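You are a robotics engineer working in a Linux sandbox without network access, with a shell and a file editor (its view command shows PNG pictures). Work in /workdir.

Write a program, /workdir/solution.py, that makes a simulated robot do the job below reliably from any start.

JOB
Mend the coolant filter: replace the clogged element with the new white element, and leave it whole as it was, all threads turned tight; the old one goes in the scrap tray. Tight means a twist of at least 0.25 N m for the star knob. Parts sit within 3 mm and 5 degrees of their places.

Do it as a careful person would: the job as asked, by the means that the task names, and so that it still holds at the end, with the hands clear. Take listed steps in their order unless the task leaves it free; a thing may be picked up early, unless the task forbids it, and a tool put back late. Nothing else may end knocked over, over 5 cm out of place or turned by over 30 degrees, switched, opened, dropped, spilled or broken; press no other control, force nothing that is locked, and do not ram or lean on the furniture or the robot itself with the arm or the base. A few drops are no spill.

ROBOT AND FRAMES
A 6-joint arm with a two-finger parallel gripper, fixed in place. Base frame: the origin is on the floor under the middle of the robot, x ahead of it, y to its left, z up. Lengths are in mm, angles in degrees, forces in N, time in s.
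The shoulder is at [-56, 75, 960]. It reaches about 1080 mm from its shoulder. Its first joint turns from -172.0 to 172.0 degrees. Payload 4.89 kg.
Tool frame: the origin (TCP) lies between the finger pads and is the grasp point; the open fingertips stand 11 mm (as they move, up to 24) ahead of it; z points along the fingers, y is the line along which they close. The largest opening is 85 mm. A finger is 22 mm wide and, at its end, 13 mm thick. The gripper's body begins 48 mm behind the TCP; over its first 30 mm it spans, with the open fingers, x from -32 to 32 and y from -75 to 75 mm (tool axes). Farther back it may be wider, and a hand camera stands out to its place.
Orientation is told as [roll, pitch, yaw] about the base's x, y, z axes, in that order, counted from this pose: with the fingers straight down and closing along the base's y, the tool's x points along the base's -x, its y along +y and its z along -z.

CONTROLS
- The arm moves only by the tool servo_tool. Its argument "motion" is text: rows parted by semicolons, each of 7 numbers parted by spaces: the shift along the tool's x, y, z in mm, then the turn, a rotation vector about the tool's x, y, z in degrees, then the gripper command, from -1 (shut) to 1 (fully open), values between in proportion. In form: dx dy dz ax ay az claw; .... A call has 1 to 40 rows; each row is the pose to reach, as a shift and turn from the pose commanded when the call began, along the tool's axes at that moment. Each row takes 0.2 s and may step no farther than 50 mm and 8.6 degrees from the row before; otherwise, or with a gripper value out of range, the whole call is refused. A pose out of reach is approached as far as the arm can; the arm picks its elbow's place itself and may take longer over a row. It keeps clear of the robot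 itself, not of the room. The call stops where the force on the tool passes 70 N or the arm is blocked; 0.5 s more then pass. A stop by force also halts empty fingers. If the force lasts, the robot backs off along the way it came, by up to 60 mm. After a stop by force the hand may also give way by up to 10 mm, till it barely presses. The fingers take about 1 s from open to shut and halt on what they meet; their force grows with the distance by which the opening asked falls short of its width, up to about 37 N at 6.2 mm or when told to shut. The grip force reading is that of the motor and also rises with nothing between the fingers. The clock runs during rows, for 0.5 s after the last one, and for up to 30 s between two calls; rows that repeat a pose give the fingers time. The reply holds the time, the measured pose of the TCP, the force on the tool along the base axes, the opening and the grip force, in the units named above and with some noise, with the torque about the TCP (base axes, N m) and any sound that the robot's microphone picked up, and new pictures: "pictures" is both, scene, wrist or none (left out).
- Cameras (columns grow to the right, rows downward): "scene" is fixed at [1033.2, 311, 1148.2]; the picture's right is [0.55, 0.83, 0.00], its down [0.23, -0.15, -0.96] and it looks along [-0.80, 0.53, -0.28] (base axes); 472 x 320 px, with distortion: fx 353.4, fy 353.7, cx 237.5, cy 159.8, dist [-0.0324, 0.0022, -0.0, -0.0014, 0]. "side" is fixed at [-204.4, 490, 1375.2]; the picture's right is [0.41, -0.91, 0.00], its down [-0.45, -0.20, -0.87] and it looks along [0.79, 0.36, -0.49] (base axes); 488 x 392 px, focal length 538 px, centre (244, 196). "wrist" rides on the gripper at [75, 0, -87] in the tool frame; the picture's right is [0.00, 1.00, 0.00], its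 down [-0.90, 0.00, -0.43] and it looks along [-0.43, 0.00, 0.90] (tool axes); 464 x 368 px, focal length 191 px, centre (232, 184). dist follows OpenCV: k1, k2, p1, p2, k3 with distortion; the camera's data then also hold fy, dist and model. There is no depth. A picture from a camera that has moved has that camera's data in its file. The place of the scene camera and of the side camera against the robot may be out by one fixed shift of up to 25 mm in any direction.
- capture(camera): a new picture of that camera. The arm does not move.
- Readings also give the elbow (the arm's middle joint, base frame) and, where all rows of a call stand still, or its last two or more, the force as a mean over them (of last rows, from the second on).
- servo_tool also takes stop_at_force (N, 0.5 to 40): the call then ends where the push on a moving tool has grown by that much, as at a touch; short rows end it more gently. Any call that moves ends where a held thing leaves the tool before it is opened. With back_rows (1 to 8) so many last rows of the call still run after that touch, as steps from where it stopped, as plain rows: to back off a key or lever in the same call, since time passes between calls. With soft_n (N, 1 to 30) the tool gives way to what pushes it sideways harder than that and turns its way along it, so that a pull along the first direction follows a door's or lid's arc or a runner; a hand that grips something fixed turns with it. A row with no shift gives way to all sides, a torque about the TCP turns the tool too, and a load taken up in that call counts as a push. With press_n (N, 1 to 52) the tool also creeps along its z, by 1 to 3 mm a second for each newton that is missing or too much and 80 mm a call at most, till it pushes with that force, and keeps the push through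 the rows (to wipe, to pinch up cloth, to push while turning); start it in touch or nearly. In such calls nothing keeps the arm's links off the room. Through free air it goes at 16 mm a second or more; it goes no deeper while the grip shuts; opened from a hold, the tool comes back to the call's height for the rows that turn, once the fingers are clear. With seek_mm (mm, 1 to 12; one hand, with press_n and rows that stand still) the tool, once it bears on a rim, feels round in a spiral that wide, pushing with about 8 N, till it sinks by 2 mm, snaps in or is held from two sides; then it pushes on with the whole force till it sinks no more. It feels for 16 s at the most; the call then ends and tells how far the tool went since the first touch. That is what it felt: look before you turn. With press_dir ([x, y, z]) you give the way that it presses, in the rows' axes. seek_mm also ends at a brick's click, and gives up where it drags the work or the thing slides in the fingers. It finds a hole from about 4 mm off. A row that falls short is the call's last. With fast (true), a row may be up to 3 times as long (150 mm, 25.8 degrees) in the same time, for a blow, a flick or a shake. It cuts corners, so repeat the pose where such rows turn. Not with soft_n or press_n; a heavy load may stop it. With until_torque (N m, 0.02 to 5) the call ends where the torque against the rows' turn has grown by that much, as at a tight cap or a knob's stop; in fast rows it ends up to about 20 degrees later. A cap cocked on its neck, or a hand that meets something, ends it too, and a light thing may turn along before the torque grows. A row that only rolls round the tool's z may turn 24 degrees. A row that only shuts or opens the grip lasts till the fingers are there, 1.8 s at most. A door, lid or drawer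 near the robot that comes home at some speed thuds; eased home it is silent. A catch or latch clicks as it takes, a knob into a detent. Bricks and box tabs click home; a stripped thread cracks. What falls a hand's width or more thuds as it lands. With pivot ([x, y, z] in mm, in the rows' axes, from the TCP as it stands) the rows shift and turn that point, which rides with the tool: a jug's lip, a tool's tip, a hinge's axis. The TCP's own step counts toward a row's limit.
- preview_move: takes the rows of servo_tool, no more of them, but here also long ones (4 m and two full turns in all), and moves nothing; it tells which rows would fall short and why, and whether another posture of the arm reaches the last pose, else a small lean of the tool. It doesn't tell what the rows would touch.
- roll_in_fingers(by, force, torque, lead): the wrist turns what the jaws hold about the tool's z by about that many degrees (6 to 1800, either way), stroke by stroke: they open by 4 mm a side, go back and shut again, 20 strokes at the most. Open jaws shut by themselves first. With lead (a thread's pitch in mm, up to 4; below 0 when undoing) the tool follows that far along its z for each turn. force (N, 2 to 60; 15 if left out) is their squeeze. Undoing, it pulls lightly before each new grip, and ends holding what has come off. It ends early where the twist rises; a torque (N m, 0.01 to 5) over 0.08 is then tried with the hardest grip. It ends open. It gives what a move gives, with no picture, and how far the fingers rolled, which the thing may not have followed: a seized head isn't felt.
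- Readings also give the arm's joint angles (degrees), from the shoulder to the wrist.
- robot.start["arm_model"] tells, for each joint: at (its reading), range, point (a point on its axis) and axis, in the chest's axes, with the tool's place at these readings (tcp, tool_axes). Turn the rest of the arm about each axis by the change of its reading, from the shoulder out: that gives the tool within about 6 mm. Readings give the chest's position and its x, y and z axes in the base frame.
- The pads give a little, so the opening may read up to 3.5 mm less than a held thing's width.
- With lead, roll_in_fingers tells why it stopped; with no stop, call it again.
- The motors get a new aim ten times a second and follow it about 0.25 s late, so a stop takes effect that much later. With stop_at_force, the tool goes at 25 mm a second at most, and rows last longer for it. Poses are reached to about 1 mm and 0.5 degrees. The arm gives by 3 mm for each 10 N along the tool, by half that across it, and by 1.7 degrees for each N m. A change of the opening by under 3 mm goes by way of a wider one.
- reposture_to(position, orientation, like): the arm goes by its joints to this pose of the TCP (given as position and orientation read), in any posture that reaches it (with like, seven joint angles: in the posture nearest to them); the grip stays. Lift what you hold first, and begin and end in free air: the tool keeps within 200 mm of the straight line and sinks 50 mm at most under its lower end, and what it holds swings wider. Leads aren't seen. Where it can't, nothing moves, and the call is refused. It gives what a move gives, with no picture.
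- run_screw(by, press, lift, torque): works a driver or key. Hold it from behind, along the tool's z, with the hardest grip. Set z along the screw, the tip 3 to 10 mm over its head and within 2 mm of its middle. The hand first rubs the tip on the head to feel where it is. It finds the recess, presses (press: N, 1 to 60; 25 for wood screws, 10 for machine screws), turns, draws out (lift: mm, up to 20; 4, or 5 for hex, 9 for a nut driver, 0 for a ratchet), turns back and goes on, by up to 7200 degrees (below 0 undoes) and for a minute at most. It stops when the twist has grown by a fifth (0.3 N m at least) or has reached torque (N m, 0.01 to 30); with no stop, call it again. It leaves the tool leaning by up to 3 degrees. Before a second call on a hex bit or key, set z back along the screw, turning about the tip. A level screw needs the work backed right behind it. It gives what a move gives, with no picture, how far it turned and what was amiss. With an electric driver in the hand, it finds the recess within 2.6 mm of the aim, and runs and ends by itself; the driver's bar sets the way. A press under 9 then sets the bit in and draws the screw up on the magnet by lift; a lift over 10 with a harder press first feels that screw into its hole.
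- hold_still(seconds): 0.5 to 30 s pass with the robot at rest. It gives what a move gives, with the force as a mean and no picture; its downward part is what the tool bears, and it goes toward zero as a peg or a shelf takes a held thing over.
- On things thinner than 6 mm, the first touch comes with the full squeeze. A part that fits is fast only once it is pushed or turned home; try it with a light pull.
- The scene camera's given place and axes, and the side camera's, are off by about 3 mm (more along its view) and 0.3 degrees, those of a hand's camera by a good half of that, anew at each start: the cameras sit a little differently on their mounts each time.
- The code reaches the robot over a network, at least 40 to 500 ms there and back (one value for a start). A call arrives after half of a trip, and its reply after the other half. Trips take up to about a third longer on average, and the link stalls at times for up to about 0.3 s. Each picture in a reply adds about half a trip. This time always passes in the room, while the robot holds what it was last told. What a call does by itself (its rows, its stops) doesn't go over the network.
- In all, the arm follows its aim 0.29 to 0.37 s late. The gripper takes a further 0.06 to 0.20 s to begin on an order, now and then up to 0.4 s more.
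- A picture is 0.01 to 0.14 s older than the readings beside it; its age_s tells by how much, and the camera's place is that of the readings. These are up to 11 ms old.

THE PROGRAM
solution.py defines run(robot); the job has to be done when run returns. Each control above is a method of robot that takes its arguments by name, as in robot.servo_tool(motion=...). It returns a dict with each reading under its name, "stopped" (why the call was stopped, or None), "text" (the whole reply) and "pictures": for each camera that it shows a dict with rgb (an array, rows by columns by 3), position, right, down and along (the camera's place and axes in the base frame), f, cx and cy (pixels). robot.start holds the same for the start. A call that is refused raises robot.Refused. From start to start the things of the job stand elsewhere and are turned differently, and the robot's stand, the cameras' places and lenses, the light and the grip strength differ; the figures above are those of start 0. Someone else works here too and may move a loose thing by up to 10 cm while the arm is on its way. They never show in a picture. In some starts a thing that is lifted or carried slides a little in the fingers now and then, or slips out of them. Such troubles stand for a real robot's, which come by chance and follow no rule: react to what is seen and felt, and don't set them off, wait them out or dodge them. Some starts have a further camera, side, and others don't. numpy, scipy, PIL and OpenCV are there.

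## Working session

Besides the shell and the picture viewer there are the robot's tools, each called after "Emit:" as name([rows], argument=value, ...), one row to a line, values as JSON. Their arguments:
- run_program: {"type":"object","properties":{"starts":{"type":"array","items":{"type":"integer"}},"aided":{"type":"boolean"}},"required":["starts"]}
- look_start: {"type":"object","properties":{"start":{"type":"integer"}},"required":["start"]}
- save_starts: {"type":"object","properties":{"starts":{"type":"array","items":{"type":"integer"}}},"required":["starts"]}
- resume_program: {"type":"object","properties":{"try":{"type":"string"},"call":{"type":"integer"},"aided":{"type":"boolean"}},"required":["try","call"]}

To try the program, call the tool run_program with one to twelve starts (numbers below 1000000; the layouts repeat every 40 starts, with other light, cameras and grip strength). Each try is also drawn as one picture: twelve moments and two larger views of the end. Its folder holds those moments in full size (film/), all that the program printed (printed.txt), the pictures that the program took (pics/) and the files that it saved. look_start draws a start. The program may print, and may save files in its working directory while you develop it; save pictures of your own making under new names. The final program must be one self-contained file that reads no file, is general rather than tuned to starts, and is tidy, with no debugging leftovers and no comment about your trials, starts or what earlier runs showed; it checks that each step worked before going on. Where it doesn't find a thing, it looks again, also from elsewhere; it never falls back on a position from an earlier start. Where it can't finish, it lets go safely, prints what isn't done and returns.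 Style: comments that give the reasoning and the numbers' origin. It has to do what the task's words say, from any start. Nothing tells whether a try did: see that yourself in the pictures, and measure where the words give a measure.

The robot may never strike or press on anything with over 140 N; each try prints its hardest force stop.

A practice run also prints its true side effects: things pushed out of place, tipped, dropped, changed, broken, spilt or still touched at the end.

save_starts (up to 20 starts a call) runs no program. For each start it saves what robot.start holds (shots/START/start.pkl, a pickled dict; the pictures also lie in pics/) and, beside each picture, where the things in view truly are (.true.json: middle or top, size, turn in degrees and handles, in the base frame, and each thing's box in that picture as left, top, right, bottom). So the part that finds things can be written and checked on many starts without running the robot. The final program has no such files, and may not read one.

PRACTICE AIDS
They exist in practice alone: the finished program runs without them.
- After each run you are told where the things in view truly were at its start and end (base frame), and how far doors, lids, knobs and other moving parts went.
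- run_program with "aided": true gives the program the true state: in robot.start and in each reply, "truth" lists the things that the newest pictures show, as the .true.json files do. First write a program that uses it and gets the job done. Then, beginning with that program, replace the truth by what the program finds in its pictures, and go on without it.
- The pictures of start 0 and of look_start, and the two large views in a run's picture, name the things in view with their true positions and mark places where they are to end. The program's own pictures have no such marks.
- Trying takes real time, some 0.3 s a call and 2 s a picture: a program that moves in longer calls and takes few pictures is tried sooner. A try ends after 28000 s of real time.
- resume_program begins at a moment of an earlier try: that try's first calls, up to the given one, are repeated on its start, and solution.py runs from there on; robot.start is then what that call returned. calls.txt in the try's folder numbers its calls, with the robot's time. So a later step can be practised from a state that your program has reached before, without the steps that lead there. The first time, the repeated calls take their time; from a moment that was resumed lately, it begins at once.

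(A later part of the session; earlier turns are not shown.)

Emit:
run_program(starts=[76018,77019,78020,79023,80034,81016,82007,83037,84027,85039,86030,87038])

```text
start 76018: the program ran to its end; ended at 414 s after 214 calls; force stops 0; side effects: none; picture: runs/045_start76018/film.png
truly, at the start (base frame, mm): white element middle [480.0, 597.0, 776.0], turned -110.0 degrees; filter canister middle [530.0, 695.0, 827.0], turned 0.0 degrees; star knob middle [530.0, 695.0, 887.0], turned 0.0 degrees; filter scrap tray top [700.0, 705.0, 744.0], turned 0.0 degrees
truly, at the end (base frame, mm): white element middle [531.0, 695.0, 822.0], turned -108.0 degrees; filter canister middle [529.0, 695.0, 827.0], turned 1.0 degrees; star knob middle [530.0, 695.0, 887.0], turned -158.0 degrees; clogged element middle [695.0, 709.0, 780.0], turned -7.0 degrees; filter scrap tray top [700.0, 705.0, 744.0], turned 0.0 degrees; scrap tray middle [700.0, 705.0, 755.0], turned 0.0 degrees; yellow-ringed collet middle [615.0, 895.0, 760.0], turned -2.0 degrees; red-ringed collet middle [375.0, 835.0, 760.0], turned -2.0 degrees
The filter is mended; the knob was tightened with 0.42 N m.

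start 77019: the program ran to its end; ended at 443 s after 217 calls; force stops 0; side effects: none; picture: runs/045_start77019/film.png
truly, at the start (base frame, mm): white element middle [279.0, 815.0, 776.0], turned 124.0 degrees; filter canister middle [430.0, 745.0, 827.0], turned 0.0 degrees; star knob middle [430.0, 745.0, 887.0], turned 0.0 degrees; filter scrap tray top [600.0, 755.0, 744.0], turned 0.0 degrees; green air tube middle [68.0, 762.0, 743.0]
truly, at the end (base frame, mm): white element middle [429.0, 745.0, 822.0], turned 129.0 degrees; filter canister middle [430.0, 744.0, 827.0], turned 6.0 degrees; star knob middle [430.0, 745.0, 887.0], turned -151.0 degrees; clogged element middle [597.0, 752.0, 780.0], turned -9.0 degrees; filter scrap tray top [600.0, 755.0, 744.0], turned 0.0 degrees; scrap tray middle [600.0, 755.0, 755.0], turned 0.0 degrees; yellow-ringed collet middle [515.0, 945.0, 760.0], turned -2.0 degrees
The filter is mended; the knob was tightened with 0.43 N m.

start 78020: the program ran to its end; ended at 462 s after 215 calls; force stops 0; side effects: none; picture: runs/045_start78020/film.png
truly, at the start (base frame, mm): white element middle [311.0, 707.0, 776.0], turned -43.0 degrees; filter canister middle [480.0, 695.0, 827.0], turned 0.0 degrees; star knob middle [480.0, 695.0, 887.0], turned 0.0 degrees; filter scrap tray top [650.0, 705.0, 744.0], turned 0.0 degrees
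truly, at the end (base frame, mm): white element middle [480.0, 695.0, 822.0], turned -40.0 degrees; filter canister middle [481.0, 695.0, 827.0], turned 0.0 degrees; star knob middle [480.0, 695.0, 887.0], turned -155.0 degrees; clogged element middle [648.0, 706.0, 780.0], turned -8.0 degrees; filter scrap tray top [650.0, 705.0, 744.0], turned 0.0 degrees; scrap tray middle [650.0, 705.0, 755.0], turned 0.0 degrees; yellow-ringed collet middle [565.0, 895.0, 760.0], turned -2.0 degrees
The filter is mended; the knob was tightened with 0.41 N m.

start 79023: the program ran to its end; ended at 450 s after 239 calls; force stops 0; side effects: none; picture: runs/045_start79023/film.png
truly, at the start (base frame, mm): white element middle [713.0, -596.0, 776.0], turned -75.0 degrees; filter canister middle [645.0, -530.0, 827.0], turned -90.0 degrees; star knob middle [645.0, -530.0, 887.0], turned -90.0 degrees; filter scrap tray top [655.0, -700.0, 744.0], turned -90.0 degrees
truly, at the end (base frame, mm): white element middle [644.0, -531.0, 822.0], turned -45.0 degrees; filter canister middle [645.0, -529.0, 827.0], turned -88.0 degrees; star knob middle [645.0, -530.0, 887.0], turned 44.0 degrees; clogged element middle [656.0, -700.0, 780.0], turned -97.0 degrees; filter scrap tray top [655.0, -701.0, 744.0], turned -90.0 degrees; yellow-ringed collet middle [845.0, -615.0, 760.0], turned -92.0 degrees; red-ringed collet middle [785.0, -375.0, 760.0], turned -92.0 degrees; scrap tray middle [655.0, -701.0, 755.0], turned -90.0 degrees; filter leaflet middle [1025.0, -499.0, 873.0], turned -100.0 degrees; black tube plug middle [791.0, -259.0, 747.0], turned -90.0 degrees; black air tube middle [657.0, -240.0, 743.0]; black tube plug middle [791.0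, -221.0, 747.0], turned -90.0 degrees
The star knob: it is no longer where it was; looking again.
The filter is mended; the knob was tightened with 0.41 N m.

start 80034: the program ran to its end; ended at 432 s after 218 calls; force stops 0; side effects: none; picture: runs/045_start80034/film.png
truly, at the start (base frame, mm): white element middle [868.0, 391.0, 776.0], turned 75.0 degrees; filter canister middle [831.0, 293.0, 827.0], turned -45.0 degrees; star knob middle [831.0, 293.0, 887.0], turned -45.0 degrees; filter scrap tray top [958.0, 180.0, 744.0], turned -45.0 degrees
truly, at the end (base frame, mm): white element middle [832.0, 294.0, 822.0], turned 85.0 degrees; filter canister middle [831.0, 293.0, 827.0], turned -42.0 degrees; star knob middle [831.0, 293.0, 887.0], turned 167.0 degrees; clogged element middle [960.0, 180.0, 780.0], turned -54.0 degrees; filter scrap tray top [959.0, 180.0, 744.0], turned -45.0 degrees; scrap tray middle [959.0, 180.0, 755.0], turned -45.0 degrees; yellow-ringed collet middle [1032.0, 375.0, 760.0], turned -47.0 degrees
The filter is mended; the knob was tightened with 0.45 N m.

start 81016: the program ran to its end; ended at 461 s after 215 calls; force stops 0; side effects: none; picture: runs/045_start81016/film.png
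truly, at the start (base frame, mm): white element middle [845.0, 72.0, 776.0], turned 102.0 degrees; filter canister middle [866.0, 188.0, 827.0], turned -45.0 degrees; star knob middle [866.0, 188.0, 887.0], turned -45.0 degrees; filter scrap tray top [993.0, 74.0, 744.0], turned -45.0 degrees
truly, at the end (base frame, mm): white element middle [867.0, 188.0, 822.0], turned 111.0 degrees; filter canister middle [866.0, 187.0, 827.0], turned -45.0 degrees; star knob middle [866.0, 188.0, 887.0], turned 159.0 degrees; clogged element middle [992.0, 76.0, 780.0], turned -53.0 degrees; filter scrap tray top [993.0, 74.0, 744.0], turned -45.0 degrees; scrap tray middle [993.0, 74.0, 755.0], turned -45.0 degrees; yellow-ringed collet middle [1068.0, 269.0, 760.0], turned -47.0 degrees; red-ringed collet middle [856.0, 396.0, 760.0], turned -47.0 degrees
The filter is mended; the knob was tightened with 0.41 N m.

start 82007: the program ran to its end; ended at 428 s after 214 calls; force stops 0; side effects: none; picture: runs/045_start82007/film.png
truly, at the start (base frame, mm): white element middle [271.0, -620.0, 776.0], turned -175.0 degrees; filter canister middle [223.0, -760.0, 827.0], turned -135.0 degrees; star knob middle [223.0, -760.0, 887.0], turned -135.0 degrees; filter scrap tray top [110.0, -887.0, 744.0], turned -135.0 degrees; green air tube middle [491.0, -516.0, 743.0]
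truly, at the end (base frame, mm): white element middle [222.0, -761.0, 822.0], turned 178.0 degrees; filter canister middle [223.0, -759.0, 827.0], turned -135.0 degrees; star knob middle [223.0, -760.0, 887.0], turned 69.0 degrees; clogged element middle [112.0, -889.0, 780.0], turned -144.0 degrees; filter scrap tray top [109.0, -888.0, 744.0], turned -135.0 degrees; scrap tray middle [109.0, -888.0, 755.0], turned -135.0 degrees; yellow-ringed collet middle [304.0, -962.0, 760.0], turned -137.0 degrees; red-ringed collet middle [431.0, -750.0, 760.0], turned -137.0 degrees
The filter is mended; the knob was tightened with 0.41 N m.

start 83037: the program ran to its end; ended at 455 s after 215 calls; force stops 0; side effects: none; picture: runs/045_start83037/film.png
truly, at the start (base frame, mm): white element middle [342.0, 658.0, 776.0], turned 113.0 degrees; filter canister middle [430.0, 745.0, 827.0], turned 0.0 degrees; star knob middle [430.0, 745.0, 887.0], turned 0.0 degrees; filter scrap tray top [600.0, 755.0, 744.0], turned 0.0 degrees; brass valve lever middle [772.0, 10.0, 873.0], turned to 0.0 degrees (shut 0.0, open 90.0); brass valve middle [784.0, 25.0, 872.0], turned -130.0 degrees; hose elbow middle [840.0, 21.0, 874.0], turned -30.0 degrees
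truly, at the end (base frame, mm): white element middle [431.0, 744.0, 822.0], turned 124.0 degrees; filter canister middle [431.0, 745.0, 827.0], turned 0.0 degrees; star knob middle [430.0, 745.0, 887.0], turned -152.0 degrees; clogged element middle [599.0, 758.0, 780.0], turned -10.0 degrees; filter scrap tray top [600.0, 755.0, 744.0], turned 0.0 degrees; scrap tray middle [600.0, 755.0, 755.0], turned 0.0 degrees; yellow-ringed collet middle [515.0, 945.0, 760.0], turned -2.0 degrees
truly, parts that move: brass valve lever turns from 0 (shut) to 90 (open) degrees: 0 at the start, 0 to 0 on the way, 0 at the end
The filter is mended; the knob was tightened with 0.47 N m.

start 84027: the program ran to its end; ended at 405 s after 214 calls; force stops 0; side effects: none; picture: runs/045_start84027/film.png
truly, at the start (base frame, mm): white element middle [420.0, 638.0, 776.0], turned -115.0 degrees; filter canister middle [430.0, 745.0, 827.0], turned 0.0 degrees; star knob middle [430.0, 745.0, 887.0], turned 0.0 degrees; filter scrap tray top [600.0, 755.0, 744.0], turned 0.0 degrees; brass valve lever middle [772.0, 10.0, 873.0], turned to 0.0 degrees (shut 0.0, open 90.0); brass valve middle [784.0, 25.0, 872.0], turned -130.0 degrees; hose elbow middle [840.0, 21.0, 874.0], turned -30.0 degrees
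truly, at the end (base frame, mm): white element middle [431.0, 745.0, 822.0], turned -111.0 degrees; filter canister middle [430.0, 746.0, 827.0], turned 1.0 degrees; star knob middle [430.0, 745.0, 887.0], turned -150.0 degrees; clogged element middle [598.0, 756.0, 780.0], turned -9.0 degrees; filter scrap tray top [600.0, 755.0, 744.0], turned 0.0 degrees; scrap tray middle [600.0, 755.0, 755.0], turned 0.0 degrees; yellow-ringed collet middle [515.0, 945.0, 760.0], turned -2.0 degrees
truly, parts that move: brass valve lever turns from 0 (shut) to 90 (open) degrees: 0 at the start, 0 to 0 on the way, 0 at the end
The filter is mended; the knob was tightened with 0.42 N m.

start 85039: the program ran to its end; ended at 478 s after 228 calls; force stops 0; side effects: none; picture: runs/045_start85039/film.png
truly, at the start (base frame, mm): white element middle [555.0, -542.0, 776.0], turned -37.0 degrees; filter canister middle [645.0, -530.0, 827.0], turned -90.0 degrees; star knob middle [645.0, -530.0, 887.0], turned -90.0 degrees; filter scrap tray top [655.0, -700.0, 744.0], turned -90.0 degrees
truly, at the end (base frame, mm): white element middle [646.0, -531.0, 822.0], turned -31.0 degrees; filter canister middle [645.0, -529.0, 827.0], turned -88.0 degrees; star knob middle [645.0, -530.0, 887.0], turned 104.0 degrees; clogged element middle [657.0, -696.0, 780.0], turned -93.0 degrees; filter scrap tray top [655.0, -700.0, 744.0], turned -90.0 degrees; yellow-ringed collet middle [845.0, -615.0, 760.0], turned -92.0 degrees; red-ringed collet middle [785.0, -375.0, 760.0], turned -92.0 degrees; scrap tray middle [655.0, -700.0, 755.0], turned -90.0 degrees; filter leaflet middle [1025.0, -516.0, 873.0], turned -91.0 degrees; black tube plug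 middle [791.0, -259.0, 747.0], turned -90.0 degrees; black air tube middle [657.0, -240.0, 743.0]; black tube plug middle [791.0, -221.0, 747.0], turned -90.0 degrees
The clogged element: it slipped out of the fingers; looking again.
The filter is mended; the knob was tightened with 0.43 N m.

start 86030: the program ran to its end; ended at 428 s after 217 calls; force stops 0; side effects: none; picture: runs/045_start86030/film.png
truly, at the start (base frame, mm): white element middle [614.0, 382.0, 776.0], turned -122.0 degrees; filter canister middle [760.0, 223.0, 827.0], turned -45.0 degrees; star knob middle [760.0, 223.0, 887.0], turned -45.0 degrees; filter scrap tray top [887.0, 110.0, 744.0], turned -45.0 degrees
truly, at the end (base frame, mm): white element middle [761.0, 222.0, 822.0], turned -119.0 degrees; filter canister middle [760.0, 224.0, 827.0], turned -45.0 degrees; star knob middle [760.0, 223.0, 887.0], turned 162.0 degrees; clogged element middle [887.0, 112.0, 780.0], turned -55.0 degrees; filter scrap tray top [888.0, 110.0, 744.0], turned -45.0 degrees; scrap tray middle [888.0, 110.0, 755.0], turned -45.0 degrees; yellow-ringed collet middle [962.0, 304.0, 760.0], turned -47.0 degrees
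The filter is mended; the knob was tightened with 0.37 N m.

start 87038: the program ran to its end; ended at 457 s after 215 calls; force stops 0; side effects: none; picture: runs/045_start87038/film.png
truly, at the start (base frame, mm): white element middle [104.0, 642.0, 776.0], turned 0.0 degrees; filter canister middle [330.0, 595.0, 827.0], turned 0.0 degrees; star knob middle [330.0, 595.0, 887.0], turned 0.0 degrees; filter scrap tray top [500.0, 605.0, 744.0], turned 0.0 degrees
truly, at the end (base frame, mm): white element middle [330.0, 595.0, 822.0], turned -20.0 degrees; filter canister middle [330.0, 596.0, 827.0], turned 4.0 degrees; star knob middle [330.0, 595.0, 887.0], turned -148.0 degrees; clogged element middle [498.0, 608.0, 780.0], turned -18.0 degrees; filter scrap tray top [500.0, 605.0, 744.0], turned 0.0 degrees; scrap tray middle [500.0, 605.0, 755.0], turned 0.0 degrees; yellow-ringed collet middle [415.0, 795.0, 760.0], turned -2.0 degrees; filter leaflet middle [360.0, 935.0, 873.0], turned -1.0 degrees
The filter is mended; the knob was tightened with 0.40 N m.
```

```bash
cd /workdir && for r in runs/04[2-5]_start*; do cmp -s $r/solution.py solution.py || echo "differs $r"; done; echo "tries: $(ls -d runs/04[2-5]_start* | wc -l)"; echo "mended: $(grep -l 'is mended' runs/04[2-5]_start*/printed.txt | wc -l)"; echo "with slips: $(grep -l slipped runs/04[2-5]_start*/printed.txt | wc -l), slips: $(cat runs/04[2-5]_start*/printed.txt | grep -c slipped)"; echo "with touches: $(grep -l touched runs/04[2-5]_start*/printed.txt | wc -l)"; cat runs/04[2-5]_start*/printed.txt | grep -o '[0-9.]* N m' | sort | sed -n '1p;$p'; cat runs/04[2-5]_start*/printed.txt | grep -v mended | sort | uniq -c; grep -n -i -E "start [0-9]|trial|earlier run|truth|todo"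 solution.py
```

```text
tries: 48
mended: 48
with slips: 11, slips: 22
with touches: 2
0.35 N m
0.51 N m
      1 The canister: it is no longer where it was; looking again.
     10 The canister: it slipped out of the fingers; looking again.
      1 The canister: the open hand touched something; looking again.
      8 The clogged element: it slipped out of the fingers; looking again.
      1 The star knob: it is no longer where it was; looking again.
      4 The white element: it slipped out of the fingers; looking again.
      3 The white element: the open hand touched something; looking again.
```

View /workdir/runs/045_start85039/film.png

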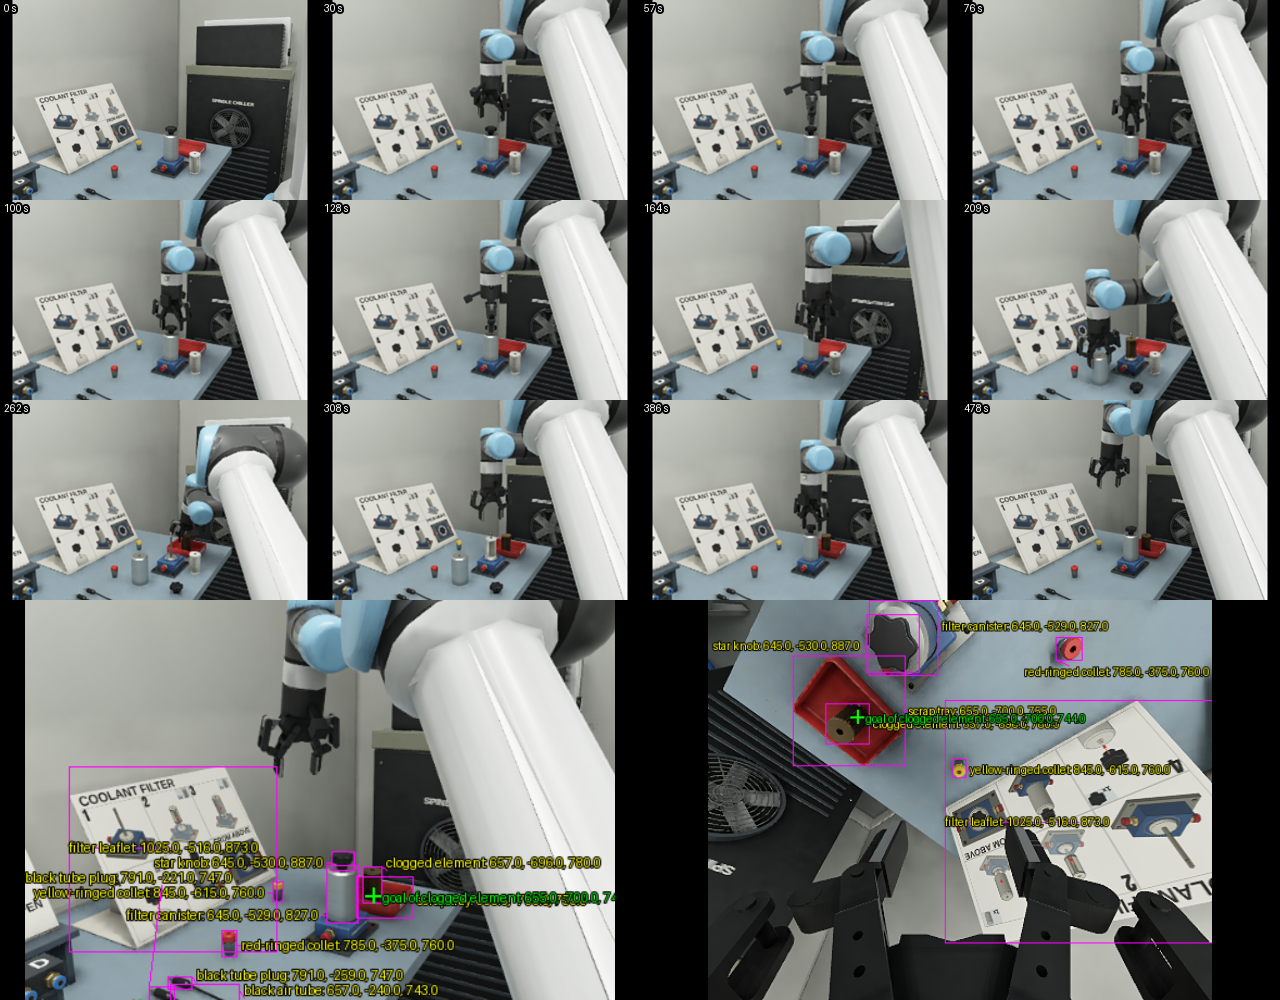

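View /workdir/runs/045_start79023/film.png

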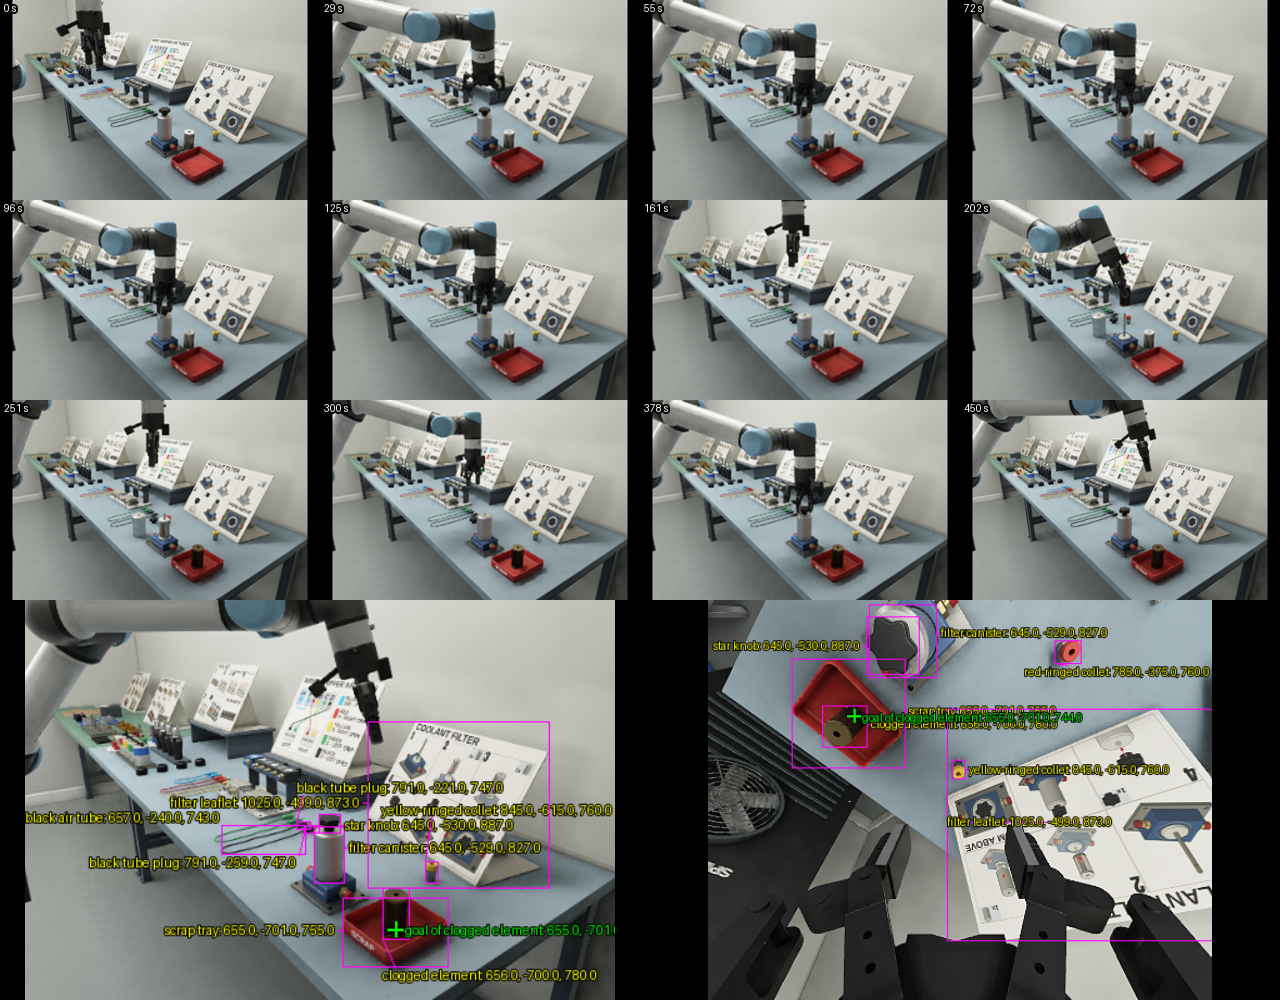

